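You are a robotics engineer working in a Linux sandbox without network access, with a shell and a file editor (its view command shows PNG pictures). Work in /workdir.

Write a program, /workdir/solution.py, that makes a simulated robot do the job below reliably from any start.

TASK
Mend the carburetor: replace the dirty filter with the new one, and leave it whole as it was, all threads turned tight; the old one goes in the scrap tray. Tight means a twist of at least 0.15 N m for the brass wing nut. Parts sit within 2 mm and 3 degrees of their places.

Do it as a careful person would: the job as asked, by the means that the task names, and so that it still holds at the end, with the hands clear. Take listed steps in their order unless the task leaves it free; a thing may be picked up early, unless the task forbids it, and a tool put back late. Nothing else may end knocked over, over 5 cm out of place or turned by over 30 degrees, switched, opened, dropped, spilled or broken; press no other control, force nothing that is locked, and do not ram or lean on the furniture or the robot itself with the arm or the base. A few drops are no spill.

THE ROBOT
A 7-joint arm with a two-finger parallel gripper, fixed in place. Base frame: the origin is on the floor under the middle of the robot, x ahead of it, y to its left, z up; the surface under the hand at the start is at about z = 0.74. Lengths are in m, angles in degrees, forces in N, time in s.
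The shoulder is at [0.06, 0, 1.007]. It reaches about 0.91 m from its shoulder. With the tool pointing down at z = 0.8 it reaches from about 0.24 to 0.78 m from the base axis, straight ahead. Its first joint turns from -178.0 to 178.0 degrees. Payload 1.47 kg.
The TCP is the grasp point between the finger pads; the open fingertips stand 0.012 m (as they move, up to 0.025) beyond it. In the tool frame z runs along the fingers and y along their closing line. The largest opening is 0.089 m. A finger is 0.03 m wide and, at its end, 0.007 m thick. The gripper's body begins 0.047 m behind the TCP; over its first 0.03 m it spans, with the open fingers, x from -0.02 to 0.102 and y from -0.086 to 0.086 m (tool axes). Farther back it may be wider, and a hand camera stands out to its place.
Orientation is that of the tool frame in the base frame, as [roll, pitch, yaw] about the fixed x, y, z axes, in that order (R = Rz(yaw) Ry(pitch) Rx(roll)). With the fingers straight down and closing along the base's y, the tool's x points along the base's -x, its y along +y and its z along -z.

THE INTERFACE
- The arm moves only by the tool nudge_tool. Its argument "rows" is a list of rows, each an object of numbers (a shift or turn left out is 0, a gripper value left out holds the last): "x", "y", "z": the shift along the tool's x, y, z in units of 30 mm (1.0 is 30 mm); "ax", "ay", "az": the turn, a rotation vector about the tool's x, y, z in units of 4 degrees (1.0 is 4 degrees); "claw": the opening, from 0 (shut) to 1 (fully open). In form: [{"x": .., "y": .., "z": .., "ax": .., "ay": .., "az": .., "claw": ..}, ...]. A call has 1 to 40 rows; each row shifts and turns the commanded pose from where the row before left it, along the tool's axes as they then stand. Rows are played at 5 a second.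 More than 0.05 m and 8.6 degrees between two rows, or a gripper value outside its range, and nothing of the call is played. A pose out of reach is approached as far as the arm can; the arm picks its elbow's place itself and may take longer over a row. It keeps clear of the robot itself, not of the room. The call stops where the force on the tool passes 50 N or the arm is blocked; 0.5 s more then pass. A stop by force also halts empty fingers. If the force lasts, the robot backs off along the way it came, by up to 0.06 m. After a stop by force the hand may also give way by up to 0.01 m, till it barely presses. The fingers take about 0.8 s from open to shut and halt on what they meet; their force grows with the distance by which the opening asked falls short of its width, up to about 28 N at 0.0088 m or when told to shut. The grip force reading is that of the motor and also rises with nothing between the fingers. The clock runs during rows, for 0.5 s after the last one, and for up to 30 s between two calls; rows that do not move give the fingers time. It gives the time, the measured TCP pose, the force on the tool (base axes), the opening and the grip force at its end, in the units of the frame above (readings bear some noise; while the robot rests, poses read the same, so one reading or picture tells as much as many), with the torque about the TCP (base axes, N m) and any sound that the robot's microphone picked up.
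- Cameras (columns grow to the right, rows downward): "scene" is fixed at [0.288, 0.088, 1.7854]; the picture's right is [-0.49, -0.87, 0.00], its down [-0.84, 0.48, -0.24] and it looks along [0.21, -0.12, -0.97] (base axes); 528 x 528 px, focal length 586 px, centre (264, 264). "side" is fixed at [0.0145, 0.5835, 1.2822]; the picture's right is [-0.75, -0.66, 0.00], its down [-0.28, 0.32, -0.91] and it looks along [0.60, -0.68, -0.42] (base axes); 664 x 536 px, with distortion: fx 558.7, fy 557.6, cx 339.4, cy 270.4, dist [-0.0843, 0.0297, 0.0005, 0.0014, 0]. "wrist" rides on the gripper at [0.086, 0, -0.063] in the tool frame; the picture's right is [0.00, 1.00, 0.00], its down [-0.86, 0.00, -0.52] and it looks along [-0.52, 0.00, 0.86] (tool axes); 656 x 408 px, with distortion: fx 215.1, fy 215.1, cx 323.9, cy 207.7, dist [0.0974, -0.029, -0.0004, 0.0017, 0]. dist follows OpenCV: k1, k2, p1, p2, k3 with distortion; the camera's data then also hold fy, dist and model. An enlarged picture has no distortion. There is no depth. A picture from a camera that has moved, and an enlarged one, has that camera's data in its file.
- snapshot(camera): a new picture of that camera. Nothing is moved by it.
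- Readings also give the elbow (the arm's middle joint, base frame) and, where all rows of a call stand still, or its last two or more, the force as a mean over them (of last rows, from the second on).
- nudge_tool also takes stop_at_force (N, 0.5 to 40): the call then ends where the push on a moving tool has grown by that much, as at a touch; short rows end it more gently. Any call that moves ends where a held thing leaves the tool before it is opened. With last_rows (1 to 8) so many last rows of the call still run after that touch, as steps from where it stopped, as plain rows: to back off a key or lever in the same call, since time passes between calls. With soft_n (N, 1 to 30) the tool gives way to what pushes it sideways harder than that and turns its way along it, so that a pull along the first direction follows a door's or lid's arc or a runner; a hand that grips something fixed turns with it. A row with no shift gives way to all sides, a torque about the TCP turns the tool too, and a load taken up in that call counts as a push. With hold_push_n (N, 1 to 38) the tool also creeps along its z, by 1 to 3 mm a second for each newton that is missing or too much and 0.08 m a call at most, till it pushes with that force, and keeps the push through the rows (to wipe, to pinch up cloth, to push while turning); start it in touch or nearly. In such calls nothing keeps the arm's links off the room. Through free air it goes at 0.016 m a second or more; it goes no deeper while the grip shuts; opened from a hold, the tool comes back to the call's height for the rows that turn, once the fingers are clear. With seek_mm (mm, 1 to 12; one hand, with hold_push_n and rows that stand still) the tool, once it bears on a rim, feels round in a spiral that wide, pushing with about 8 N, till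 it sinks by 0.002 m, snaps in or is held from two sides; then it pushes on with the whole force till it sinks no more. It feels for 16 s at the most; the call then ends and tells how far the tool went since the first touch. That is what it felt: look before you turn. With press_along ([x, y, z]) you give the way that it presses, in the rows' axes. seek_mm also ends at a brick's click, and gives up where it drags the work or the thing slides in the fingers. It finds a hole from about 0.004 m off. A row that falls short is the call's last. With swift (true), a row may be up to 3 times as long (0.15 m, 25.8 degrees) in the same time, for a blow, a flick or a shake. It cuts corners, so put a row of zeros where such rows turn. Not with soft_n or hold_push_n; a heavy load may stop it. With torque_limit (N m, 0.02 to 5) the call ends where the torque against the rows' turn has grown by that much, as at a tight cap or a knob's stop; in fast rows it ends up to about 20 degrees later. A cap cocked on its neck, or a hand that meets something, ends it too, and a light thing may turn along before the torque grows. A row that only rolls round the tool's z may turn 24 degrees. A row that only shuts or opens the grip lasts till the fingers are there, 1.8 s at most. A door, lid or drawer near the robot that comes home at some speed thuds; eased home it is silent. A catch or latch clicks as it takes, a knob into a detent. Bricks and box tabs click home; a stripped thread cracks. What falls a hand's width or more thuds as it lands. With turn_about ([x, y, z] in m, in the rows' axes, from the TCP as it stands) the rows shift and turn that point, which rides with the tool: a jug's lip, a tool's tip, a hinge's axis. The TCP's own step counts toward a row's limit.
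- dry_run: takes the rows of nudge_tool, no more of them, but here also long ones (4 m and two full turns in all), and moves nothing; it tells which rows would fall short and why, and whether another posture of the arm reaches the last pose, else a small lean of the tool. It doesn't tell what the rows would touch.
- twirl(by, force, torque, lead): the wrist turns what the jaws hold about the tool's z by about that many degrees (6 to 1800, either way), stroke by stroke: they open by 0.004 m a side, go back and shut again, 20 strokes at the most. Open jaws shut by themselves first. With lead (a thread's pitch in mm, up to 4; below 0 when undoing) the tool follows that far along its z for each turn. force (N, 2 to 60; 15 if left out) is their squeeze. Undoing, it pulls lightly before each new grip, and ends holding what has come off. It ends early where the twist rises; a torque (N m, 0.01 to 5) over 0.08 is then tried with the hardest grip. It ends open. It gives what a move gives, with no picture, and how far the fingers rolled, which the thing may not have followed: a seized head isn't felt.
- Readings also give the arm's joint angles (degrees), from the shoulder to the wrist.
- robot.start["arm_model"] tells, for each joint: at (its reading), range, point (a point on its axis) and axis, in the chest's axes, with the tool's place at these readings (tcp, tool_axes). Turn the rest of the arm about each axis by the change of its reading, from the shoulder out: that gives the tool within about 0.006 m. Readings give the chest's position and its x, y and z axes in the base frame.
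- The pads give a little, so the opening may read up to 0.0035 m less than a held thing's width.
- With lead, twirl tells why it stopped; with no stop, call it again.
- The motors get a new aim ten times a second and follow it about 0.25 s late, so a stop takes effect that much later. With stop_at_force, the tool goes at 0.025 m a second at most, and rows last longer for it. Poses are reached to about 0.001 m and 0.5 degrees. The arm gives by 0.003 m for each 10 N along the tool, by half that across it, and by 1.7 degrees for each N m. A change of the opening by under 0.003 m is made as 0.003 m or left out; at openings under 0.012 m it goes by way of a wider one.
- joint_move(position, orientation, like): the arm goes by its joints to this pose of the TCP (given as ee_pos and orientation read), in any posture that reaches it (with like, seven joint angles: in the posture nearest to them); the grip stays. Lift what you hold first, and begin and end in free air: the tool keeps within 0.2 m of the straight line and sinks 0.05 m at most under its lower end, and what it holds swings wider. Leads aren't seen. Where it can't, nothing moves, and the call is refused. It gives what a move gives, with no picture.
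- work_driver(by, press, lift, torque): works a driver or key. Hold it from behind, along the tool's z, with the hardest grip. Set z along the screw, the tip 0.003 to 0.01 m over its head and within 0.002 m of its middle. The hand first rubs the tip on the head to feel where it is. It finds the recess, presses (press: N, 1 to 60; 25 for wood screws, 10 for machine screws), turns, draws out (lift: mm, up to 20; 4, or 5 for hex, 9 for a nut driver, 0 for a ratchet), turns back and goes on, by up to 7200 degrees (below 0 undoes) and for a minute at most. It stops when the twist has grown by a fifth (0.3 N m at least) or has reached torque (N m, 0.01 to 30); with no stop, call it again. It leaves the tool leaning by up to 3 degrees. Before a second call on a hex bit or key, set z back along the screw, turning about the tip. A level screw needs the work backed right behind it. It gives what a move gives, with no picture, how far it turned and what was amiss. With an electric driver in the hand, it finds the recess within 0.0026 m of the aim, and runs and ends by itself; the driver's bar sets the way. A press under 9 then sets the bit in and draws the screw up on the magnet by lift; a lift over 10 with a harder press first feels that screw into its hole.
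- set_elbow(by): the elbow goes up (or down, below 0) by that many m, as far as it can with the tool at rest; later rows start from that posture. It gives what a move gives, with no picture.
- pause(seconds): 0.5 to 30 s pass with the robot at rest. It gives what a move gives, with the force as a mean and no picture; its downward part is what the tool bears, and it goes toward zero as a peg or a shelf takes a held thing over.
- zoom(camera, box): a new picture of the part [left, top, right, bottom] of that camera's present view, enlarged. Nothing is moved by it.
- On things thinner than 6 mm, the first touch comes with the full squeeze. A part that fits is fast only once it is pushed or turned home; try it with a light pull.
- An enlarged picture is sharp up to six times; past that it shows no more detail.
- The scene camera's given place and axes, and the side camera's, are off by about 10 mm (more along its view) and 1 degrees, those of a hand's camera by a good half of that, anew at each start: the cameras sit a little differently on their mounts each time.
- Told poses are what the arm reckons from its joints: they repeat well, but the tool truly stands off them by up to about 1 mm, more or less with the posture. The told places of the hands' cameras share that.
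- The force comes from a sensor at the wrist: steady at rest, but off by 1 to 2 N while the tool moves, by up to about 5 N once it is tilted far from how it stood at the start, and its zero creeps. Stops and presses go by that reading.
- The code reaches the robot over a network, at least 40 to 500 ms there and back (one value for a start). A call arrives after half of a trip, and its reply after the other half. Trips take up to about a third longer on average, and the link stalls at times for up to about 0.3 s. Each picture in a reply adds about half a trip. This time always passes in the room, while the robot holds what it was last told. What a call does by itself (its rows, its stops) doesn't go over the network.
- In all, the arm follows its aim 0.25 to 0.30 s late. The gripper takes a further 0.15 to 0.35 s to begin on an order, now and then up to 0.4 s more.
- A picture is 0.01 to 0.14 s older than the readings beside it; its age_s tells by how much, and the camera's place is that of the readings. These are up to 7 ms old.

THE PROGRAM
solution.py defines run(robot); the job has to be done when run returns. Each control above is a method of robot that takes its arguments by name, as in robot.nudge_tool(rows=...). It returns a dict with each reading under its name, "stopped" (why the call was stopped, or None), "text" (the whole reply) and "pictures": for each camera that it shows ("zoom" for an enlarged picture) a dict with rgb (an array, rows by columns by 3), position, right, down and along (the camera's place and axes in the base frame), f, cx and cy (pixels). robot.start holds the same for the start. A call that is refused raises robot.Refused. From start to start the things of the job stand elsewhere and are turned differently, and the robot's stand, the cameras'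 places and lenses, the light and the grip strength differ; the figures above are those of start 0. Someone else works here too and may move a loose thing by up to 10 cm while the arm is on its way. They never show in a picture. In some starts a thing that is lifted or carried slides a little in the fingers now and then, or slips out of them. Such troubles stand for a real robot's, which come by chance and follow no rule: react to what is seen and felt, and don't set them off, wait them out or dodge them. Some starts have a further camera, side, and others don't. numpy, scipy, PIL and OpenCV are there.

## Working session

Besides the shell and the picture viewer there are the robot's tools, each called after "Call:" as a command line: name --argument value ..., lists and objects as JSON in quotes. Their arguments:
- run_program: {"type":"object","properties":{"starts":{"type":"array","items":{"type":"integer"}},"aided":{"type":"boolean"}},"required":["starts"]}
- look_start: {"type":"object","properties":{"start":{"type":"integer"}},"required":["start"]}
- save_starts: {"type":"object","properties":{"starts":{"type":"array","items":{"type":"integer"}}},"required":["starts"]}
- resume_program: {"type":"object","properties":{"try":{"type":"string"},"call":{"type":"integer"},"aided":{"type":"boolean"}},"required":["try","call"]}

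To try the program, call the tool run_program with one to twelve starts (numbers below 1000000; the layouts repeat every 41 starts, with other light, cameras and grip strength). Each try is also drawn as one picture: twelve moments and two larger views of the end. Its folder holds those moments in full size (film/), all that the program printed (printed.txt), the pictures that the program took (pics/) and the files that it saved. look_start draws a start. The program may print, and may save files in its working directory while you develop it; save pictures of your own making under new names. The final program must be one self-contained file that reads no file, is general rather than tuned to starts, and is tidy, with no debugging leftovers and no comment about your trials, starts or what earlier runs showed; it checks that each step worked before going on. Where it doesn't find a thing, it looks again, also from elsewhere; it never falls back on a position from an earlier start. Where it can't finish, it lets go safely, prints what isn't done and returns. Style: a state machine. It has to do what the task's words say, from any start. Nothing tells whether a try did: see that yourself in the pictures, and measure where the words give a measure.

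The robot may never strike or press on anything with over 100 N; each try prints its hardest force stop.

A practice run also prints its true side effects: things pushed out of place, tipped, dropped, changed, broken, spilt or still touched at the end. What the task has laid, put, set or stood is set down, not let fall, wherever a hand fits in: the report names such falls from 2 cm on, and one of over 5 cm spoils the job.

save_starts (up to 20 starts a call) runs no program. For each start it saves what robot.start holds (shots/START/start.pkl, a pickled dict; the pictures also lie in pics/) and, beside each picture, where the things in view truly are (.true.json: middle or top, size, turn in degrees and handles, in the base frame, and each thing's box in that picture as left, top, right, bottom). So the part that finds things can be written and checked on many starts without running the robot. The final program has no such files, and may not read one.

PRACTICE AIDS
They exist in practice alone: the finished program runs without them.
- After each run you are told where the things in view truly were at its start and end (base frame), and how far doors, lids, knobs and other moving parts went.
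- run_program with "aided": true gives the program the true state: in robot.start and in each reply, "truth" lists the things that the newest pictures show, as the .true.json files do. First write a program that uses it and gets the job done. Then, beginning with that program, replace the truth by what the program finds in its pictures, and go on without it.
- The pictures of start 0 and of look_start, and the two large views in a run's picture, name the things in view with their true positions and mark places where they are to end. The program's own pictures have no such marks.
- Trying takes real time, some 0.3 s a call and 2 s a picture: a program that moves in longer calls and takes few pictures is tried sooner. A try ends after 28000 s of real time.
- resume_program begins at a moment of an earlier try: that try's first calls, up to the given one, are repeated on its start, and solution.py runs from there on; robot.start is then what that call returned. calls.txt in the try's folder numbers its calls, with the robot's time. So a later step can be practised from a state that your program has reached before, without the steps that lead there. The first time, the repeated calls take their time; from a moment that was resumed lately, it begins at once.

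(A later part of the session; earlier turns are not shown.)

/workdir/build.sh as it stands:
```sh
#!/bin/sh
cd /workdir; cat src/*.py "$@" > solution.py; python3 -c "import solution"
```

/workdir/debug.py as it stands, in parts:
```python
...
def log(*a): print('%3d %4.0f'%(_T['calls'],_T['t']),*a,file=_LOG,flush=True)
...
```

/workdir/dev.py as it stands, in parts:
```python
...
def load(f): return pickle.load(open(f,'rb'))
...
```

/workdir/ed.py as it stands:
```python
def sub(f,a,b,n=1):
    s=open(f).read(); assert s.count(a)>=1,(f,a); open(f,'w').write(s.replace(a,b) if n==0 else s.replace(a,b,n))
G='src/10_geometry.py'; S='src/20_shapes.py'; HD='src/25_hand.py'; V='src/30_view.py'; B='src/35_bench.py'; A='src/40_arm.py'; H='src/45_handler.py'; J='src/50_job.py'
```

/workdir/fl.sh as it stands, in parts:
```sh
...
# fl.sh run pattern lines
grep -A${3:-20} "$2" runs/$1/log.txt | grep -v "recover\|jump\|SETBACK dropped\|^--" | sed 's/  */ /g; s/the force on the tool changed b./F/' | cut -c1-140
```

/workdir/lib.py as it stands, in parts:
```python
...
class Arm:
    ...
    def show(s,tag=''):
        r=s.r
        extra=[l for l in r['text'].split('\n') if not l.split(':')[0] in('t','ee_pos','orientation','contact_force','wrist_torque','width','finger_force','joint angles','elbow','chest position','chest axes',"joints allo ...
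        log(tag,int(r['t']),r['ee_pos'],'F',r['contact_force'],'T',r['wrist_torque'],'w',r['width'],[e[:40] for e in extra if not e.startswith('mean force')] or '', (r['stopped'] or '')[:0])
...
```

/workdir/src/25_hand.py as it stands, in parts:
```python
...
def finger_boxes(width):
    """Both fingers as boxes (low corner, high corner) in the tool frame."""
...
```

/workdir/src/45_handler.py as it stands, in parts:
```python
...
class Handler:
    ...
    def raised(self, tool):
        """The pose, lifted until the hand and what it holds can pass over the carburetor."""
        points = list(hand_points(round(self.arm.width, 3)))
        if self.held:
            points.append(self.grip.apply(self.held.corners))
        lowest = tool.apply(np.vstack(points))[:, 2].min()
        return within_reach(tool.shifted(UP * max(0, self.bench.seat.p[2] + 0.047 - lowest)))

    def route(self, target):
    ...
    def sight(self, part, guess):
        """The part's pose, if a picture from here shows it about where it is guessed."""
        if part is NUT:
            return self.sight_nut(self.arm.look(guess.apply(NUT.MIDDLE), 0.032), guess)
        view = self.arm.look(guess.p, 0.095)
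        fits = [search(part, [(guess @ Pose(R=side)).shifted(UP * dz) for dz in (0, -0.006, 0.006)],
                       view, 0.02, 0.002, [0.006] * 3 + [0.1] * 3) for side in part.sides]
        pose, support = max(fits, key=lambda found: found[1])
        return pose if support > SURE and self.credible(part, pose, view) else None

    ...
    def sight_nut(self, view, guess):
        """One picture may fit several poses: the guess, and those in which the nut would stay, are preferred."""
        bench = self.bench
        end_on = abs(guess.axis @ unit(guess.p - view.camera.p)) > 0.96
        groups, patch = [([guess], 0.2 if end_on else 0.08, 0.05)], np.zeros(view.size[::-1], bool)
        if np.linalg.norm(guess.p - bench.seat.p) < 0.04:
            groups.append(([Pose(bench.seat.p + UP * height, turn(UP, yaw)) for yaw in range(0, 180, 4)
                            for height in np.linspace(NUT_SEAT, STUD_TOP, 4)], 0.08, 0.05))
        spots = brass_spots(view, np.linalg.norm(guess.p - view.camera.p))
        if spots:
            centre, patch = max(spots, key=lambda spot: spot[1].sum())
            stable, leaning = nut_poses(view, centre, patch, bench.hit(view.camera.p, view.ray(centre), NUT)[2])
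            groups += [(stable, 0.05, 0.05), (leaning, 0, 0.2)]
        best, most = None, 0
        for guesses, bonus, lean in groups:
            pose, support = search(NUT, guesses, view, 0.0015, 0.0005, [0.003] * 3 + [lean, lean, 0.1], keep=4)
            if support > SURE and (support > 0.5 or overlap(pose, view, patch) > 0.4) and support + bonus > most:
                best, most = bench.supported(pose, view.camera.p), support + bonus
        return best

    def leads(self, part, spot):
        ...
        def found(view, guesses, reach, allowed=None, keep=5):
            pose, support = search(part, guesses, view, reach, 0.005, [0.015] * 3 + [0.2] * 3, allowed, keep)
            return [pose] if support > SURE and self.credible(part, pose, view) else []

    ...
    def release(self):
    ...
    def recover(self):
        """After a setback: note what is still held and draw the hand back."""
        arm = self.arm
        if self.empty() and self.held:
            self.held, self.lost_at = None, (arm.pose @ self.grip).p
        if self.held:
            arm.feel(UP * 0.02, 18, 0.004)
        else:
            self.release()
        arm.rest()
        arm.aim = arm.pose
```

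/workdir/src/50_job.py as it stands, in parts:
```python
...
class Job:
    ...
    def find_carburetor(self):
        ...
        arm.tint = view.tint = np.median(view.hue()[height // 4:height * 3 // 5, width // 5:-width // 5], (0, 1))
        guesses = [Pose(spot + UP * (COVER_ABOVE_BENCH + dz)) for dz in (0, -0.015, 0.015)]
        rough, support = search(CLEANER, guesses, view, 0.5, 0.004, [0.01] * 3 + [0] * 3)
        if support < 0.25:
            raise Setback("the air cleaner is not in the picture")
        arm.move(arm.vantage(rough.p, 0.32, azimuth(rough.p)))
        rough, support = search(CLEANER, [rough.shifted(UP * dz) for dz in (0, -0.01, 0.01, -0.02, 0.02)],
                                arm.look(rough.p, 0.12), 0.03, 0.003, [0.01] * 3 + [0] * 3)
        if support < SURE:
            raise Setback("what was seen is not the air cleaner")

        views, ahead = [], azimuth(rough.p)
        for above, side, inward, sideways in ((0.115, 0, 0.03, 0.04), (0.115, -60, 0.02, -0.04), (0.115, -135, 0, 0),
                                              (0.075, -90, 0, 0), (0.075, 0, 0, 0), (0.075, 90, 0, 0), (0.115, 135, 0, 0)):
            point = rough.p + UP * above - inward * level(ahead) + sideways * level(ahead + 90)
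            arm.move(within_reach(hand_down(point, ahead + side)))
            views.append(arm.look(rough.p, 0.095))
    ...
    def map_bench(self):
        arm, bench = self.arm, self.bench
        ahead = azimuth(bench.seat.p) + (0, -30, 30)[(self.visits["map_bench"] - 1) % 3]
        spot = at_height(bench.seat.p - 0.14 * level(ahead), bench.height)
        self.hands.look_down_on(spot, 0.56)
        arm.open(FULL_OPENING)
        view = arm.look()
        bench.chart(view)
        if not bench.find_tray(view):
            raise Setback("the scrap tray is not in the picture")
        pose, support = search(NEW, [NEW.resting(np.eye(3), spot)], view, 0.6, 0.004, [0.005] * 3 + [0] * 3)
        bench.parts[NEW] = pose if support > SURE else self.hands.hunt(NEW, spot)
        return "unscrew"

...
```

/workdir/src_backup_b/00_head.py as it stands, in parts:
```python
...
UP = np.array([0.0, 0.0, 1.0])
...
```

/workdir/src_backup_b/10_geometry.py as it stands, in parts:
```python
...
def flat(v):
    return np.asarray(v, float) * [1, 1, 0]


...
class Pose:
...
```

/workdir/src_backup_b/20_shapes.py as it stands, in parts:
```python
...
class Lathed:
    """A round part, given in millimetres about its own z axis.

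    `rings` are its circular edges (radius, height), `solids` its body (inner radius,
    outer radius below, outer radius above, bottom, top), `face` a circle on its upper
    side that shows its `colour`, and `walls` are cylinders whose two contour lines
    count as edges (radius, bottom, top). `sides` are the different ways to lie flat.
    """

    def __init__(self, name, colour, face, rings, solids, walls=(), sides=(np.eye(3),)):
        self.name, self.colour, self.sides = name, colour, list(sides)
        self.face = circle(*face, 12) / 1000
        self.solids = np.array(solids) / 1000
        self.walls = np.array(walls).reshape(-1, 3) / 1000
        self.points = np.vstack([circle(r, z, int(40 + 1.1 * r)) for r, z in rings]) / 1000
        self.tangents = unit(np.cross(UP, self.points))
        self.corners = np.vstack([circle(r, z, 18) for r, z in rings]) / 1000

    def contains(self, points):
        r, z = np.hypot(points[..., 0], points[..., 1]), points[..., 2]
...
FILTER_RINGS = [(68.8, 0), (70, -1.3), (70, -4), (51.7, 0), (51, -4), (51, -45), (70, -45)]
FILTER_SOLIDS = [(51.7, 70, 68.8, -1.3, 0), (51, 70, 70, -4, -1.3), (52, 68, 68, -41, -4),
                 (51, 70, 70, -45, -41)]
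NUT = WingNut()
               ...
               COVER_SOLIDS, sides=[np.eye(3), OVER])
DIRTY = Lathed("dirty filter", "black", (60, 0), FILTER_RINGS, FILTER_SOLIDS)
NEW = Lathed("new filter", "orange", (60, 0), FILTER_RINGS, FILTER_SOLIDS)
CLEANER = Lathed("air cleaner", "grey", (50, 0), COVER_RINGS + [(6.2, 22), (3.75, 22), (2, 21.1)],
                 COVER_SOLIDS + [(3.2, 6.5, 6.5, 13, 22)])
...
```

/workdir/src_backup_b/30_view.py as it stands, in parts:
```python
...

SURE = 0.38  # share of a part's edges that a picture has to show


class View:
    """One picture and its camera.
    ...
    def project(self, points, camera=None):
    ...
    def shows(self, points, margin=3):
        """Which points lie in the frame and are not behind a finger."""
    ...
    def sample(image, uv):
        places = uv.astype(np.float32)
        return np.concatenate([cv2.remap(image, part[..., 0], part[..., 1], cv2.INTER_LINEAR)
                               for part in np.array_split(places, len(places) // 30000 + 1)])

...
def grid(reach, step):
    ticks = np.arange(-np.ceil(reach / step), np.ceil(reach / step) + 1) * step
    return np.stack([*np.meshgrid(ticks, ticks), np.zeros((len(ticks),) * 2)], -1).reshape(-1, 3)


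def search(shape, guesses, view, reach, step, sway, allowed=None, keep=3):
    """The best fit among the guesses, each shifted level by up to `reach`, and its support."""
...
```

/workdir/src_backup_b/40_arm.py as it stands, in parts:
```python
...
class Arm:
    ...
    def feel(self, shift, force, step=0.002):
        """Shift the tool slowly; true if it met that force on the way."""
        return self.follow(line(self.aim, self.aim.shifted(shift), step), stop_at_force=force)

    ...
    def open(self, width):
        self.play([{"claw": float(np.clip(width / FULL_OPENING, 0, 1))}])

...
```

Call:
save_starts --starts '[574,575,576,577,578,579,580,581,582,583,584,585,586,587,588,589,590,591,592,593]'

```text
shots/574: start.pkl, pics/000_scene.true.json, pics/000_wrist.true.json, pics/000_side.true.json
shots/575: start.pkl, pics/000_scene.true.json, pics/000_wrist.true.json, pics/000_side.true.json
shots/576: start.pkl, pics/000_scene.true.json, pics/000_wrist.true.json, pics/000_side.true.json
shots/577: start.pkl, pics/000_scene.true.json, pics/000_wrist.true.json, pics/000_side.true.json
shots/578: start.pkl, pics/000_scene.true.json, pics/000_wrist.true.json, pics/000_side.true.json
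shots/579: start.pkl, pics/000_scene.true.json, pics/000_wrist.true.json, pics/000_side.true.json
shots/580: start.pkl, pics/000_scene.true.json, pics/000_wrist.true.json, pics/000_side.true.json
shots/581: start.pkl, pics/000_scene.true.json, pics/000_wrist.true.json, pics/000_side.true.json
shots/582: start.pkl, pics/000_scene.true.json, pics/000_wrist.true.json, pics/000_side.true.json
shots/583: start.pkl, pics/000_scene.true.json, pics/000_wrist.true.json, pics/000_side.true.json
shots/584: start.pkl, pics/000_scene.true.json, pics/000_wrist.true.json, pics/000_side.true.json
shots/585: start.pkl, pics/000_scene.true.json, pics/000_wrist.true.json, pics/000_side.true.json
shots/586: start.pkl, pics/000_scene.true.json, pics/000_wrist.true.json, pics/000_side.true.json
shots/587: start.pkl, pics/000_scene.true.json, pics/000_wrist.true.json, pics/000_side.true.json
shots/588: start.pkl, pics/000_scene.true.json, pics/000_wrist.true.json, pics/000_side.true.json
shots/589: start.pkl, pics/000_scene.true.json, pics/000_wrist.true.json, pics/000_side.true.json
shots/590: start.pkl, pics/000_scene.true.json, pics/000_wrist.true.json, pics/000_side.true.json
shots/591: start.pkl, pics/000_scene.true.json, pics/000_wrist.true.json, pics/000_side.true.json
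shots/592: start.pkl, pics/000_scene.true.json, pics/000_wrist.true.json, pics/000_side.true.json
shots/593: start.pkl, pics/000_scene.true.json, pics/000_wrist.true.json, pics/000_side.true.json
```

Call:
save_starts --starts '[625,626,627,628,629,630,631,632,633,634,635,636,637,638,639,640,641,642,643,644]'

```text
shots/625: start.pkl, pics/000_scene.true.json, pics/000_wrist.true.json, pics/000_side.true.json
shots/626: start.pkl, pics/000_scene.true.json, pics/000_wrist.true.json, pics/000_side.true.json
shots/627: start.pkl, pics/000_scene.true.json, pics/000_wrist.true.json, pics/000_side.true.json
shots/628: start.pkl, pics/000_scene.true.json, pics/000_wrist.true.json, pics/000_side.true.json
shots/629: start.pkl, pics/000_scene.true.json, pics/000_wrist.true.json, pics/000_side.true.json
shots/630: start.pkl, pics/000_scene.true.json, pics/000_wrist.true.json, pics/000_side.true.json
shots/631: start.pkl, pics/000_scene.true.json, pics/000_wrist.true.json, pics/000_side.true.json
shots/632: start.pkl, pics/000_scene.true.json, pics/000_wrist.true.json, pics/000_side.true.json
shots/633: start.pkl, pics/000_scene.true.json, pics/000_wrist.true.json, pics/000_side.true.json
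shots/634: start.pkl, pics/000_scene.true.json, pics/000_wrist.true.json, pics/000_side.true.json
shots/635: start.pkl, pics/000_scene.true.json, pics/000_wrist.true.json, pics/000_side.true.json
shots/636: start.pkl, pics/000_scene.true.json, pics/000_wrist.true.json, pics/000_side.true.json
shots/637: start.pkl, pics/000_scene.true.json, pics/000_wrist.true.json, pics/000_side.true.json
shots/638: start.pkl, pics/000_scene.true.json, pics/000_wrist.true.json, pics/000_side.true.json
shots/639: start.pkl, pics/000_scene.true.json, pics/000_wrist.true.json, pics/000_side.true.json
shots/640: start.pkl, pics/000_scene.true.json, pics/000_wrist.true.json, pics/000_side.true.json
shots/641: start.pkl, pics/000_scene.true.json, pics/000_wrist.true.json, pics/000_side.true.json
shots/642: start.pkl, pics/000_scene.true.json, pics/000_wrist.true.json, pics/000_side.true.json
shots/643: start.pkl, pics/000_scene.true.json, pics/000_wrist.true.json, pics/000_side.true.json
shots/644: start.pkl, pics/000_scene.true.json, pics/000_wrist.true.json, pics/000_side.true.json
```

Call:
save_starts --starts '[666,667,668,669,670,671,672,673,674,675,676,677,678,679,680,681,682,683,684,685]'

```text
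shots/666: start.pkl, pics/000_scene.true.json, pics/000_wrist.true.json, pics/000_side.true.json
shots/667: start.pkl, pics/000_scene.true.json, pics/000_wrist.true.json, pics/000_side.true.json
shots/668: start.pkl, pics/000_scene.true.json, pics/000_wrist.true.json, pics/000_side.true.json
shots/669: start.pkl, pics/000_scene.true.json, pics/000_wrist.true.json, pics/000_side.true.json
shots/670: start.pkl, pics/000_scene.true.json, pics/000_wrist.true.json, pics/000_side.true.json
shots/671: start.pkl, pics/000_scene.true.json, pics/000_wrist.true.json, pics/000_side.true.json
shots/672: start.pkl, pics/000_scene.true.json, pics/000_wrist.true.json, pics/000_side.true.json
shots/673: start.pkl, pics/000_scene.true.json, pics/000_wrist.true.json, pics/000_side.true.json
shots/674: start.pkl, pics/000_scene.true.json, pics/000_wrist.true.json, pics/000_side.true.json
shots/675: start.pkl, pics/000_scene.true.json, pics/000_wrist.true.json, pics/000_side.true.json
shots/676: start.pkl, pics/000_scene.true.json, pics/000_wrist.true.json, pics/000_side.true.json
shots/677: start.pkl, pics/000_scene.true.json, pics/000_wrist.true.json, pics/000_side.true.json
shots/678: start.pkl, pics/000_scene.true.json, pics/000_wrist.true.json, pics/000_side.true.json
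shots/679: start.pkl, pics/000_scene.true.json, pics/000_wrist.true.json, pics/000_side.true.json
shots/680: start.pkl, pics/000_scene.true.json, pics/000_wrist.true.json, pics/000_side.true.json
shots/681: start.pkl, pics/000_scene.true.json, pics/000_wrist.true.json, pics/000_side.true.json
shots/682: start.pkl, pics/000_scene.true.json, pics/000_wrist.true.json, pics/000_side.true.json
shots/683: start.pkl, pics/000_scene.true.json, pics/000_wrist.true.json, pics/000_side.true.json
shots/684: start.pkl, pics/000_scene.true.json, pics/000_wrist.true.json, pics/000_side.true.json
shots/685: start.pkl, pics/000_scene.true.json, pics/000_wrist.true.json, pics/000_side.true.json
```

Call:
save_starts --starts '[707,708,709,710,711,712,713,714,715,716,717,718,719,720,721,722,723,724,725,726]'

```text
shots/707: start.pkl, pics/000_scene.true.json, pics/000_wrist.true.json, pics/000_side.true.json
shots/708: start.pkl, pics/000_scene.true.json, pics/000_wrist.true.json, pics/000_side.true.json
shots/709: start.pkl, pics/000_scene.true.json, pics/000_wrist.true.json, pics/000_side.true.json
shots/710: start.pkl, pics/000_scene.true.json, pics/000_wrist.true.json, pics/000_side.true.json
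shots/711: start.pkl, pics/000_scene.true.json, pics/000_wrist.true.json, pics/000_side.true.json
shots/712: start.pkl, pics/000_scene.true.json, pics/000_wrist.true.json, pics/000_side.true.json
shots/713: start.pkl, pics/000_scene.true.json, pics/000_wrist.true.json, pics/000_side.true.json
shots/714: start.pkl, pics/000_scene.true.json, pics/000_wrist.true.json, pics/000_side.true.json
shots/715: start.pkl, pics/000_scene.true.json, pics/000_wrist.true.json, pics/000_side.true.json
shots/716: start.pkl, pics/000_scene.true.json, pics/000_wrist.true.json, pics/000_side.true.json
shots/717: start.pkl, pics/000_scene.true.json, pics/000_wrist.true.json, pics/000_side.true.json
shots/718: start.pkl, pics/000_scene.true.json, pics/000_wrist.true.json, pics/000_side.true.json
shots/719: start.pkl, pics/000_scene.true.json, pics/000_wrist.true.json, pics/000_side.true.json
shots/720: start.pkl, pics/000_scene.true.json, pics/000_wrist.true.json, pics/000_side.true.json
shots/721: start.pkl, pics/000_scene.true.json, pics/000_wrist.true.json, pics/000_side.true.json
shots/722: start.pkl, pics/000_scene.true.json, pics/000_wrist.true.json, pics/000_side.true.json
shots/723: start.pkl, pics/000_scene.true.json, pics/000_wrist.true.json, pics/000_side.true.json
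shots/724: start.pkl, pics/000_scene.true.json, pics/000_wrist.true.json, pics/000_side.true.json
shots/725: start.pkl, pics/000_scene.true.json, pics/000_wrist.true.json, pics/000_side.true.json
shots/726: start.pkl, pics/000_scene.true.json, pics/000_wrist.true.json, pics/000_side.true.json
```

```bash
cd /workdir && cat > t20.py <<'E'
import pickle,os,numpy as np
from dev import *
rows=[]
for s in sorted(map(int,os.listdir('shots'))):
    d=load(f'shots/{s}/start.pkl'); v=View(d['pictures']['wrist'])
    # bench pixels: points on bench plane in front of robot
    pts=grid(0.2,0.01)+[0.55*np.cos(np.radians(-45 if s%41==5 else 0)),0.55*np.sin(np.radians(-45 if s%41==5 else 0)),0.74]
    tool=Pose(d['ee_pos'],Rotation.from_euler('xyz',d['orientation'],degrees=True).as_matrix())
    v.fingers=[(tool,a,b) for a,b in finger_boxes(0.089)]
    ok=v.shows(pts)
    if ok.sum()<50: rows.append((s,-1,0,0,0,0)); continue
    c=v.sample(v.rgb.astype(np.float32),v.project(pts[ok][None]))[0]
    m=np.percentile(c,65,axis=0)
    lap=cv2.Laplacian(cv2.cvtColor(v.rgb,cv2.COLOR_RGB2GRAY).astype(np.float32),-1)
    rows.append((s,m.mean(),np.log((m[0]+8)/(m[1]+8)),np.log((m[1]+8)/(m[2]+8)),np.median(np.abs(lap)),np.percentile(np.abs(lap),99)))
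R=np.array(rows); print(len(R),(R[:,1]<0).sum()); R=R[R[:,1]>0]
for k,n in ((1,'bright'),(2,'red'),(3,'yellow'),(4,'noise'),(5,'sharp')):
    o=np.argsort(R[:,k]); print(n,'med %.2f'%np.median(R[:,k]),'low',[(int(R[i,0]),round(R[i,k],2)) for i in o[:6]],'high',[(int(R[i,0]),round(R[i,k],2)) for i in o[::-1][:9]])
E
python3 t20.py | sed 's/np.float64//g'
```

```text
290 0
bright med 143.15 low [(49, (86.36)), (152, (89.52)), (70, (112.28)), (577, (113.95)), (713, (115.92)), (510, (117.72))] high [(29, (254.74)), (15, (186.52)), (508, (175.91)), (676, (174.44)), (11, (171.75)), (166, (170.81)), (720, (170.38)), (506, (168.84)), (466, (168.68))]
red med 0.16 low [(152, (-0.55)), (29, (-0.0)), (137, (0.01)), (123, (0.06)), (111, (0.07)), (100, (0.07))] high [(502, (0.3)), (494, (0.3)), (638, (0.27)), (0, (0.24)), (685, (0.23)), (639, (0.23)), (711, (0.23)), (669, (0.22)), (461, (0.22))]
yellow med 0.17 low [(152, (-0.09)), (8, (-0.04)), (29, (-0.0)), (131, (0.02)), (70, (0.04)), (510, (0.04))] high [(502, (0.27)), (494, (0.26)), (503, (0.25)), (628, (0.24)), (456, (0.24)), (547, (0.24)), (453, (0.24)), (589, (0.23)), (685, (0.23))]
noise med 3.00 low [(50, (2.0)), (53, (2.0)), (49, (2.0)), (56, (2.0)), (68, (2.0)), (86, (2.0))] high [(51, (6.0)), (635, (6.0)), (62, (6.0)), (672, (6.0)), (644, (6.0)), (171, (6.0)), (152, (6.0)), (28, (6.0)), (15, (6.0))]
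sharp med 68.50 low [(18, (29.0)), (173, (29.0)), (547, (30.0)), (93, (30.0)), (711, (30.0)), (82, (31.0))] high [(66, (147.0)), (3, (146.0)), (635, (143.0)), (509, (141.0)), (461, (140.0)), (576, (139.0)), (89, (137.0)), (27, (134.0)), (541, (133.0))]
```

Call:
run_program --starts '[508,676,502,494,137,123,131,547,711,173,635,510]' --aided true

```text
start 508: the program ran to its end; ended at 891 s after 578 calls; force stops 0; side effects: none; picture: runs/048_start508/film.png
truly, at the start (base frame, m): new filter middle [0.573, 0.356, 0.762], turned -163.0 degrees; air cleaner cover middle [0.69, 0.17, 0.886], turned -90.0 degrees; brass wing nut middle [0.69, 0.17, 0.905], turned -90.0 degrees; dirty filter middle [0.69, 0.17, 0.858], turned -90.0 degrees; scrap tray top [0.69, -0.09, 0.744], turned -90.0 degrees
truly, at the end (base frame, m): new filter middle [0.69, 0.171, 0.858], turned -179.0 degrees; air cleaner cover middle [0.69, 0.171, 0.886], turned -105.0 degrees; brass wing nut middle [0.69, 0.17, 0.905], turned -69.0 degrees; dirty filter middle [0.69, -0.087, 0.766], turned -151.0 degrees; scrap tray top [0.69, -0.09, 0.744], turned -90.0 degrees; scrap tray middle [0.69, -0.09, 0.755], turned -90.0 degrees
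While putting the cover back: the fingers missed the cover
While starting the wing nut on its stud: the thread has not caught
While starting the wing nut on its stud: stopped in row 1: the held thing left the tool
Done: the new filter is in and the wing nut is tight (0.26 N m).

start 676: the program ran to its end; ended at 860 s after 551 calls; force stops 0; side effects: none; picture: runs/048_start676/film.png
truly, at the start (base frame, m): new filter middle [0.626, 0.287, 0.762], turned -133.0 degrees; air cleaner cover middle [0.69, 0.07, 0.886], turned -90.0 degrees; brass wing nut middle [0.69, 0.07, 0.905], turned -90.0 degrees; dirty filter middle [0.69, 0.07, 0.858], turned -90.0 degrees; scrap tray top [0.69, -0.19, 0.744], turned -90.0 degrees
truly, at the end (base frame, m): new filter middle [0.691, 0.071, 0.858], turned -147.0 degrees; air cleaner cover middle [0.69, 0.07, 0.886], turned -75.0 degrees; brass wing nut middle [0.69, 0.07, 0.905], turned -75.0 degrees; dirty filter middle [0.69, -0.186, 0.766], turned -135.0 degrees; scrap tray top [0.69, -0.19, 0.744], turned -90.0 degrees; scrap tray middle [0.69, -0.19, 0.755], turned -90.0 degrees
Done: the new filter is in and the wing nut is tight (0.29 N m).

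start 502: the program ran to its end; ended at 866 s after 571 calls; force stops 0; side effects: none; picture: runs/048_start502/film.png
truly, at the start (base frame, m): new filter middle [0.544, 0.244, 0.762], turned -44.0 degrees; air cleaner cover middle [0.59, -0.03, 0.886], turned -90.0 degrees; brass wing nut middle [0.59, -0.03, 0.905], turned -90.0 degrees; dirty filter middle [0.59, -0.03, 0.858], turned -90.0 degrees; scrap tray top [0.59, -0.29, 0.744], turned -90.0 degrees
truly, at the end (base frame, m): new filter middle [0.59, -0.029, 0.858], turned -74.0 degrees; air cleaner cover middle [0.591, -0.03, 0.886], turned -90.0 degrees; brass wing nut middle [0.59, -0.03, 0.905], turned -84.0 degrees; dirty filter middle [0.592, -0.286, 0.766], turned -135.0 degrees; scrap tray top [0.59, -0.29, 0.744], turned -90.0 degrees; scrap tray middle [0.59, -0.29, 0.755], turned -90.0 degrees
Done: the new filter is in and the wing nut is tight (0.26 N m).

start 494: the program ran to its end; ended at 858 s after 565 calls; force stops 0; side effects: none; picture: runs/048_start494/film.png
truly, at the start (base frame, m): new filter middle [0.583, 0.233, 0.762], turned 81.0 degrees; air cleaner cover middle [0.59, 0.07, 0.886], turned -90.0 degrees; brass wing nut middle [0.59, 0.07, 0.905], turned -90.0 degrees; dirty filter middle [0.59, 0.07, 0.858], turned -90.0 degrees; scrap tray top [0.59, -0.19, 0.744], turned -90.0 degrees; scrap tray middle [0.59, -0.19, 0.755], turned -90.0 degrees
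truly, at the end (base frame, m): new filter middle [0.59, 0.071, 0.858], turned 65.0 degrees; air cleaner cover middle [0.591, 0.07, 0.886], turned -89.0 degrees; brass wing nut middle [0.59, 0.07, 0.905], turned -74.0 degrees; dirty filter middle [0.592, -0.187, 0.766], turned -151.0 degrees; scrap tray top [0.59, -0.19, 0.744], turned -90.0 degrees; scrap tray middle [0.59, -0.19, 0.755], turned -90.0 degrees
Done: the new filter is in and the wing nut is tight (0.26 N m).

start 137: the program ran to its end; ended at 1178 s after 686 calls; force stops 0; side effects: none; picture: runs/048_start137/film.png
truly, at the start (base frame, m): new filter middle [0.674, 0.23, 0.762], turned -89.0 degrees; air cleaner cover middle [0.69, 0.02, 0.886], turned -90.0 degrees; brass wing nut middle [0.69, 0.02, 0.905], turned -90.0 degrees; dirty filter middle [0.69, 0.02, 0.858], turned -90.0 degrees; scrap tray top [0.69, -0.24, 0.744], turned -90.0 degrees
truly, at the end (base frame, m): new filter middle [0.691, 0.021, 0.858], turned -105.0 degrees; air cleaner cover middle [0.691, 0.021, 0.886], turned -72.0 degrees; brass wing nut middle [0.69, 0.02, 0.905], turned -79.0 degrees; dirty filter middle [0.69, -0.237, 0.766], turned -130.0 degrees; scrap tray top [0.69, -0.24, 0.744], turned -90.0 degrees
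While putting the cover back: stopped in row 5: the held thing left the tool
While starting the wing nut on its stud: stopped in row 6: the held thing left the tool
While starting the wing nut on its stud: stopped in row 5: the held thing left the tool
Done: the new filter is in and the wing nut is tight (0.32 N m).

start 123: the program ran to its end; ended at 975 s after 618 calls; force stops 0; side effects: none; picture: runs/048_start123/film.png
truly, at the start (base frame, m): new filter middle [0.498, 0.183, 0.762], turned 104.0 degrees; air cleaner cover middle [0.59, 0.02, 0.886], turned -90.0 degrees; brass wing nut middle [0.59, 0.02, 0.905], turned -90.0 degrees; dirty filter middle [0.59, 0.02, 0.858], turned -90.0 degrees; scrap tray top [0.59, -0.24, 0.744], turned -90.0 degrees
truly, at the end (base frame, m): new filter middle [0.59, 0.021, 0.858], turned 87.0 degrees; air cleaner cover middle [0.591, 0.02, 0.886], turned -94.0 degrees; brass wing nut middle [0.59, 0.02, 0.905], turned -114.0 degrees; dirty filter middle [0.591, -0.237, 0.766], turned -134.0 degrees; scrap tray top [0.59, -0.24, 0.744], turned -90.0 degrees; scrap tray middle [0.59, -0.24, 0.755], turned -90.0 degrees
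While fitting the new filter: stopped in row 8: the held thing left the tool
Done: the new filter is in and the wing nut is tight (0.26 N m).

start 131: the program ran to its end; ended at 917 s after 557 calls; force stops 0; side effects: none; picture: runs/048_start131/film.png
truly, at the start (base frame, m): new filter middle [0.467, 0.234, 0.762], turned -108.0 degrees; air cleaner cover middle [0.64, 0.12, 0.886], turned -90.0 degrees; brass wing nut middle [0.64, 0.12, 0.905], turned -90.0 degrees; dirty filter middle [0.64, 0.12, 0.858], turned -90.0 degrees; scrap tray top [0.64, -0.14, 0.744], turned -90.0 degrees
truly, at the end (base frame, m): new filter middle [0.641, 0.12, 0.858], turned -125.0 degrees; air cleaner cover middle [0.641, 0.12, 0.886], turned -88.0 degrees; brass wing nut middle [0.64, 0.12, 0.905], turned -71.0 degrees; dirty filter middle [0.641, -0.136, 0.766], turned -151.0 degrees; scrap tray top [0.64, -0.14, 0.744], turned -90.0 degrees; scrap tray middle [0.64, -0.14, 0.755], turned -90.0 degrees
Done: the new filter is in and the wing nut is tight (0.28 N m).

start 547: the program ran to its end; ended at 994 s after 636 calls; force stops 0; side effects: none; picture: runs/048_start547/film.png
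truly, at the start (base frame, m): new filter middle [0.674, 0.23, 0.762], turned -89.0 degrees; air cleaner cover middle [0.69, 0.02, 0.886], turned -90.0 degrees; brass wing nut middle [0.69, 0.02, 0.905], turned -90.0 degrees; dirty filter middle [0.69, 0.02, 0.858], turned -90.0 degrees; scrap tray top [0.69, -0.24, 0.744], turned -90.0 degrees
truly, at the end (base frame, m): new filter middle [0.69, 0.021, 0.858], turned -105.0 degrees; air cleaner cover middle [0.691, 0.02, 0.886], turned -93.0 degrees; brass wing nut middle [0.69, 0.02, 0.905], turned -84.0 degrees; dirty filter middle [0.69, -0.238, 0.766], turned -135.0 degrees; scrap tray top [0.69, -0.24, 0.744], turned -90.0 degrees
While starting the wing nut on its stud: stopped in row 15: the held thing left the tool
Done: the new filter is in and the wing nut is tight (0.27 N m).

start 711: the program ran to its end; ended at 878 s after 592 calls; force stops 0; side effects: none; picture: runs/048_start711/film.png
truly, at the start (base frame, m): new filter middle [0.674, 0.23, 0.762], turned -89.0 degrees; air cleaner cover middle [0.69, 0.02, 0.886], turned -90.0 degrees; brass wing nut middle [0.69, 0.02, 0.905], turned -90.0 degrees; dirty filter middle [0.69, 0.02, 0.858], turned -90.0 degrees; scrap tray top [0.69, -0.24, 0.744], turned -90.0 degrees
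truly, at the end (base frame, m): new filter middle [0.69, 0.021, 0.858], turned -102.0 degrees; air cleaner cover middle [0.691, 0.02, 0.886], turned -91.0 degrees; brass wing nut middle [0.69, 0.02, 0.905], turned -81.0 degrees; dirty filter middle [0.691, -0.238, 0.766], turned -135.0 degrees; scrap tray top [0.69, -0.24, 0.744], turned -90.0 degrees
While starting the wing nut on its stud: stopped in row 7: the held thing left the tool
Done: the new filter is in and the wing nut is tight (0.28 N m).

start 173: the program ran to its end; ended at 1076 s after 668 calls; force stops 0; side effects: none; picture: runs/048_start173/film.png
truly, at the start (base frame, m): new filter middle [0.515, 0.302, 0.762], turned -12.0 degrees; air cleaner cover middle [0.59, 0.02, 0.886], turned -90.0 degrees; brass wing nut middle [0.59, 0.02, 0.905], turned -90.0 degrees; dirty filter middle [0.59, 0.02, 0.858], turned -90.0 degrees; scrap tray top [0.59, -0.24, 0.744], turned -90.0 degrees
truly, at the end (base frame, m): new filter middle [0.591, 0.02, 0.858], turned -41.0 degrees; air cleaner cover middle [0.59, 0.02, 0.886], turned -98.0 degrees; brass wing nut middle [0.59, 0.02, 0.905], turned -67.0 degrees; dirty filter middle [0.591, -0.237, 0.766], turned -151.0 degrees; scrap tray top [0.59, -0.24, 0.744], turned -90.0 degrees; scrap tray middle [0.59, -0.24, 0.755], turned -90.0 degrees
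While fitting the new filter: the fingers met something on the way to the new filter
While putting the cover back: stopped in row 7: the held thing left the tool
While putting the cover back: stopped in row 6: the held thing left the tool
Done: the new filter is in and the wing nut is tight (0.26 N m).

start 635: the program ran to its end; ended at 1064 s after 555 calls; force stops 0; side effects: none; picture: runs/048_start635/film.png
truly, at the start (base frame, m): new filter middle [0.626, 0.287, 0.762], turned -133.0 degrees; air cleaner cover middle [0.69, 0.07, 0.886], turned -90.0 degrees; brass wing nut middle [0.69, 0.07, 0.905], turned -90.0 degrees; dirty filter middle [0.69, 0.07, 0.858], turned -90.0 degrees; scrap tray top [0.69, -0.19, 0.744], turned -90.0 degrees
truly, at the end (base frame, m): new filter middle [0.69, 0.071, 0.858], turned -147.0 degrees; air cleaner cover middle [0.69, 0.07, 0.886], turned -90.0 degrees; brass wing nut middle [0.69, 0.07, 0.905], turned -80.0 degrees; dirty filter middle [0.69, -0.186, 0.766], turned -135.0 degrees; scrap tray top [0.69, -0.19, 0.744], turned -90.0 degrees; scrap tray middle [0.69, -0.19, 0.755], turned -90.0 degrees
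Done: the new filter is in and the wing nut is tight (0.27 N m).

start 510: the program ran to its end; ended at 849 s after 554 calls; force stops 0; side effects: none; picture: runs/048_start510/film.png
truly, at the start (base frame, m): new filter middle [0.524, 0.297, 0.762], turned -27.0 degrees; air cleaner cover middle [0.59, 0.12, 0.886], turned -90.0 degrees; brass wing nut middle [0.59, 0.12, 0.905], turned -90.0 degrees; dirty filter middle [0.59, 0.12, 0.858], turned -90.0 degrees; scrap tray top [0.59, -0.14, 0.744], turned -90.0 degrees
truly, at the end (base frame, m): new filter middle [0.59, 0.121, 0.858], turned -58.0 degrees; air cleaner cover middle [0.59, 0.12, 0.886], turned -89.0 degrees; brass wing nut middle [0.59, 0.12, 0.905], turned -74.0 degrees; dirty filter middle [0.591, -0.136, 0.766], turned -151.0 degrees; scrap tray top [0.59, -0.14, 0.744], turned -90.0 degrees; scrap tray middle [0.59, -0.14, 0.755], turned -90.0 degrees
Done: the new filter is in and the wing nut is tight (0.27 N m).
```

```bash
cd /workdir && grep -B12 -A24 "thread has not caught" runs/048_start508/log.txt | grep -v "recover\|jump" | sed 's/  */ /g; s/the force on the tool changed b./F/' | cut -c1-130; python3 - <<'E'
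import glob,re,collections,numpy as np
S=collections.defaultdict(list)
for f in glob.glob('/workdir/runs/0[34][89]_start*/log.txt'):
    L=open(f).read().splitlines(); st=''
    for i,l in enumerate(L):
        m=re.match(r' *\d+ +\d+ ([A-Z_]+)$',l)
        if m: st=m[1]
        m=re.search(r'search (.*?) (\d+) ([\d.]+) sup ([\d.]+).*err \[(.*?)\]',l)
        if m and np.linalg.norm(np.array(m[5].split(),float)[:2])<4 and abs(float(m[5].split()[2]))<4: S[m[1],m[3]].append((float(m[4]),f[14:26]))
        m=re.search(r'search air cleaner \d+ 0.5 sup ([\d.]+)',l)
        if m: S['rough',''].append((float(m[1]),f[14:26]))
for k,v in S.items(): v.sort(); print(k,len(v),'med',v[len(v)//2][0],v[:3])
E
```

```text
394 582 sight_nut [470.9 191.2 740.3] tilt 0.8 yaw 17 | err [ 0.9 0.3 -0.2] ttilt 0
394 582 hover_over tool [470.9 191.2 766.8] head 17 lean 0 open 31 cost -0.7 rough False
406 597 search wing nut 21 0.006 sup 0.56 [470.3 190.7 739.4] tilt 0.8 yaw 17 | err [ 0.1 -0.3 -1.1] ttilt 0 (0.3s)
406 597 measure_grip [ 0. 0.4 26.8] lean 0.0 w 12.9
418 614 search wing nut 21 0.006 sup 0.54 [644.6 157.1 894.8] tilt 0.4 yaw 154 | err [ 1.6 0.1 -0.7] ttilt 0 (0.3s)
418 614 measure_grip [-0.7 0.6 26.1] lean 0.0 w 12.9
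421 620 stop 15: F[641.7 157.6 909.9] F [-0.1, -0.1, 0.8] T 0.02
421 620 lower [642.5 157.9 883.2] head 155 slack 0 -> 0.5 mm F [-0.1 -0.1 0.8]
427 624 search wing nut 21 0.006 sup 0.54 [691.1 171. 912.2] tilt 0.4 yaw 154 | err [ 1.1 0.9 -0.3] ttilt 0 (0.3s)
427 624 measure_grip [-1.2 0.6 26.6] lean 0.0 w 12.9
430 630 stop 12: F[689.5 171. 929.1] F [0.3, 0.3, 0.7] T 0.03
430 630 lower [690.8 170.9 902.7] head 155 slack 0 -> -0.3 mm F [0.3 0.3 0.7]
435 644 !! SETBACK the thread has not caught
437 646 stop 6: F [690.3 171.2 939.9] F [-5.2, -0.4, -4.2] T 0.0
438 647 START_NUT
440 649 stop 1: the held thing left the tool; th [691.3 169.9 954.9] F [0.2, 0.2, 0.2] T 0.02
440 649 !! SETBACK stopped in row 1: the held thing left the tool
445 655 START_NUT
445 655 hunt wing nut 
453 666 sight_nut [690.8 170.9 902.1] tilt 1.2 yaw 84 | err [0.9 0.8 0.6] ttilt 0
453 666 TIGHTEN
454 666 sight_nut [690.7 170.9 901.9] tilt 1.0 yaw 84 | err [0.9 0.8 0.4] ttilt 0
551 861 stop 40: the torque grew by the amount a [690.2 170.2 923.6] F [-0.2, 0.0, 0.6] T -0.05
571 879 sight_nut [690.9 171. 896.2] tilt 0.9 yaw 111 | err [ 0.9 0.8 -0.3] ttilt 0
571 879 INSPECT
575 885 find_tray True (array([690.8, -89.1, 740.2]), 0)
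576 885 search dirty filter 3 0.02 sup 0.55 [691.1 -86.9 788.9] tilt 0.6 yaw -60 | err [1. 0.3 0.4] ttilt 0 (0.1s)
578 891 seat [690.8 170.9 883.2] mount [1.8 2. 7.5] twist 0.26
('new filter', '0.6') 35 med 0.72 [(0.67, '039_start93/'), (0.67, '048_start173'), (0.68, '039_start103')]
('wing nut', '0.006') 180 med 0.56 [(0.42, '039_start101'), (0.48, '039_start93/'), (0.5, '038_start90/')]
('cover', '0.02') 254 med 0.62 [(0.41, '039_start101'), (0.41, '039_start93/'), (0.41, '048_start173')]
('cover', '0.012') 150 med 0.6 [(0.51, '039_start93/'), (0.51, '048_start711'), (0.52, '039_start93/')]
('dirty filter', '0.02') 140 med 0.51 [(0.39, '039_start103'), (0.4, '048_start173'), (0.41, '038_start90/')]
('dirty filter', '0.012') 70 med 0.5 [(0.33, '039_start93/'), (0.4, '039_start93/'), (0.41, '048_start173')]
('new filter', '0.02') 115 med 0.63 [(0.49, '048_start711'), (0.52, '048_start137'), (0.52, '048_start547')]
('new filter', '0.012') 72 med 0.57 [(0.46, '039_start93/'), (0.47, '048_start711'), (0.49, '048_start137')]
('rough', '') 20 med 0.4 [(0.32, '038_start93/'), (0.33, '038_start93/'), (0.33, '038_start93/')]
('new filter', '0.4') 6 med 0.69 [(0.69, '038_start97/'), (0.69, '039_start103'), (0.69, '048_start123')]
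('cover', '0.4') 1 med 0.67 [(0.67, '038_start90/')]
('air cleaner', '0.5') 3 med 0.44 [(0.4, '048_start547'), (0.44, '038_start97/'), (0.45, '048_start676')]
('cover', '0.06') 3 med 0.6 [(0.56, '039_start103'), (0.6, '038_start100'), (0.61, '038_start100')]
```

```bash
cd /workdir && python3 - <<'E'
import glob,re,collections,numpy as np
T=collections.defaultdict(list);F=collections.defaultdict(list)
for f in glob.glob('/workdir/runs/0[234]*_start*/log.txt'):
    if int(f[14:17])<23: continue
    L=open(f).read().splitlines()
    for i,l in enumerate(L):
        m=re.search(r'search (.*?) (\d+) (0.02|0.012) sup ([\d.]+) .*tilt ([\d.]+) .*err \[(.*?)\] ttilt (\d+)',l)
        if not m: continue
        e=np.array(m[6].split(),float); 
        if m[1]=='cover' and abs(float(m[5])-float(m[7]))>10: 
            if np.linalg.norm(e)<16: continue
        (T if np.linalg.norm(e)<6 else F)[m[1],m[3]].append((float(m[4]),f[14:26],int(np.linalg.norm(e))))
for k in T:
    T[k].sort(); F[k].sort(reverse=True)
    print(k,'true',len(T[k]),[t[0] for t in T[k][:12]],'\n    false',len(F[k]),F[k][:6])
E
```

```text
('cover', '0.02') true 648 [0.32, 0.44, 0.48, 0.5, 0.51, 0.51, 0.51, 0.52, 0.52, 0.52, 0.52, 0.52] 
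    false 136 [(0.54, '033_start59/', 8), (0.53, '037_start83/', 7), (0.53, '032_start52/', 331), (0.52, '037_start86/', 7), (0.52, '037_start86/', 7), (0.48, '033_start60/', 114)]
('cover', '0.012') true 406 [0.49, 0.5, 0.5, 0.51, 0.51, 0.51, 0.52, 0.52, 0.52, 0.52, 0.52, 0.52] 
    false 0 []
('dirty filter', '0.02') true 415 [0.26, 0.32, 0.37, 0.39, 0.39, 0.4, 0.4, 0.41, 0.41, 0.41, 0.41, 0.41] 
    false 25 [(0.37, '037_start83/', 313), (0.27, '037_start83/', 309), (0.26, '037_start83/', 307), (0.25, '037_start88/', 280), (0.24, '037_start83/', 305), (0.2, '037_start83/', 321)]
('dirty filter', '0.012') true 207 [0.33, 0.39, 0.4, 0.4, 0.41, 0.41, 0.42, 0.42, 0.43, 0.43, 0.43, 0.44] 
    false 0 []
('new filter', '0.02') true 321 [0.45, 0.49, 0.49, 0.5, 0.51, 0.52, 0.52, 0.52, 0.53, 0.53, 0.53, 0.53] 
    false 11 [(0.33, '036_start65/', 6), (0.16, '039_start103', 62), (0.11, '024_start19/', 24), (0.1, '038_start97/', 55), (0.1, '037_start69/', 26), (0.08, '048_start173', 53)]
('new filter', '0.012') true 201 [0.46, 0.47, 0.48, 0.48, 0.49, 0.5, 0.5, 0.5, 0.51, 0.51, 0.51, 0.51] 
    false 0 []
```

```bash
cd /workdir && python3 - <<'E'
from ed import *
sub(S,'''    count as edges (radius, bottom, top). `sides` are the different ways to lie flat.
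    """

    def __init__(self, name, colour, face, rings, solids, walls=(), sides=(np.eye(3),)):
        self.name, self.colour, self.sides = name, colour, list(sides)
''','''    count as edges (radius, bottom, top). `sides` are the different ways to lie flat, and
    `sure` is the share of the edges that a picture has to show.
    """

    def __init__(self, name, colour, face, rings, solids, walls=(), sides=(np.eye(3),), sure=0.38):
        self.name, self.colour, self.sides, self.sure = name, colour, list(sides), sure
''')
sub(S,'"black", (60, 0), FILTER_RINGS, FILTER_SOLIDS)','"black", (60, 0), FILTER_RINGS, FILTER_SOLIDS, sure=0.32)')
sub(V,'''SURE = 0.38  # share of a part's edges that a picture has to show


''','')
sub(V,'support < SURE','support < CLEANER.sure')
sub(H,'return pose if support > SURE and','return pose if support > part.sure and')
sub(H,'if support > SURE and (support','if support > NUT.sure and (support')
sub(H,'[pose] if support > SURE and','[pose] if support > part.sure and')
sub(H,'if support < SURE:','if support < part.sure:')
sub(J,'if support < SURE:','if support < CLEANER.sure:')
sub(J,'support > SURE','support > NEW.sure')
sub(H,'''        if self.held:
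            arm.feel(UP * 0.02, 18, 0.004)
        else:
            self.release()
''','''        if not self.held or arm.feel(UP * 0.02, 12, 0.004):
            self.release()
''')
sub(H,'"""After a setback: note what is still held and draw the hand back."""','"""After a setback: note what is still held and draw the hand back; what does not come along is let go."""')
E
grep -n SURE src/*; ./build.sh debug.py hookdrop.py
```

```text
(no output)
```

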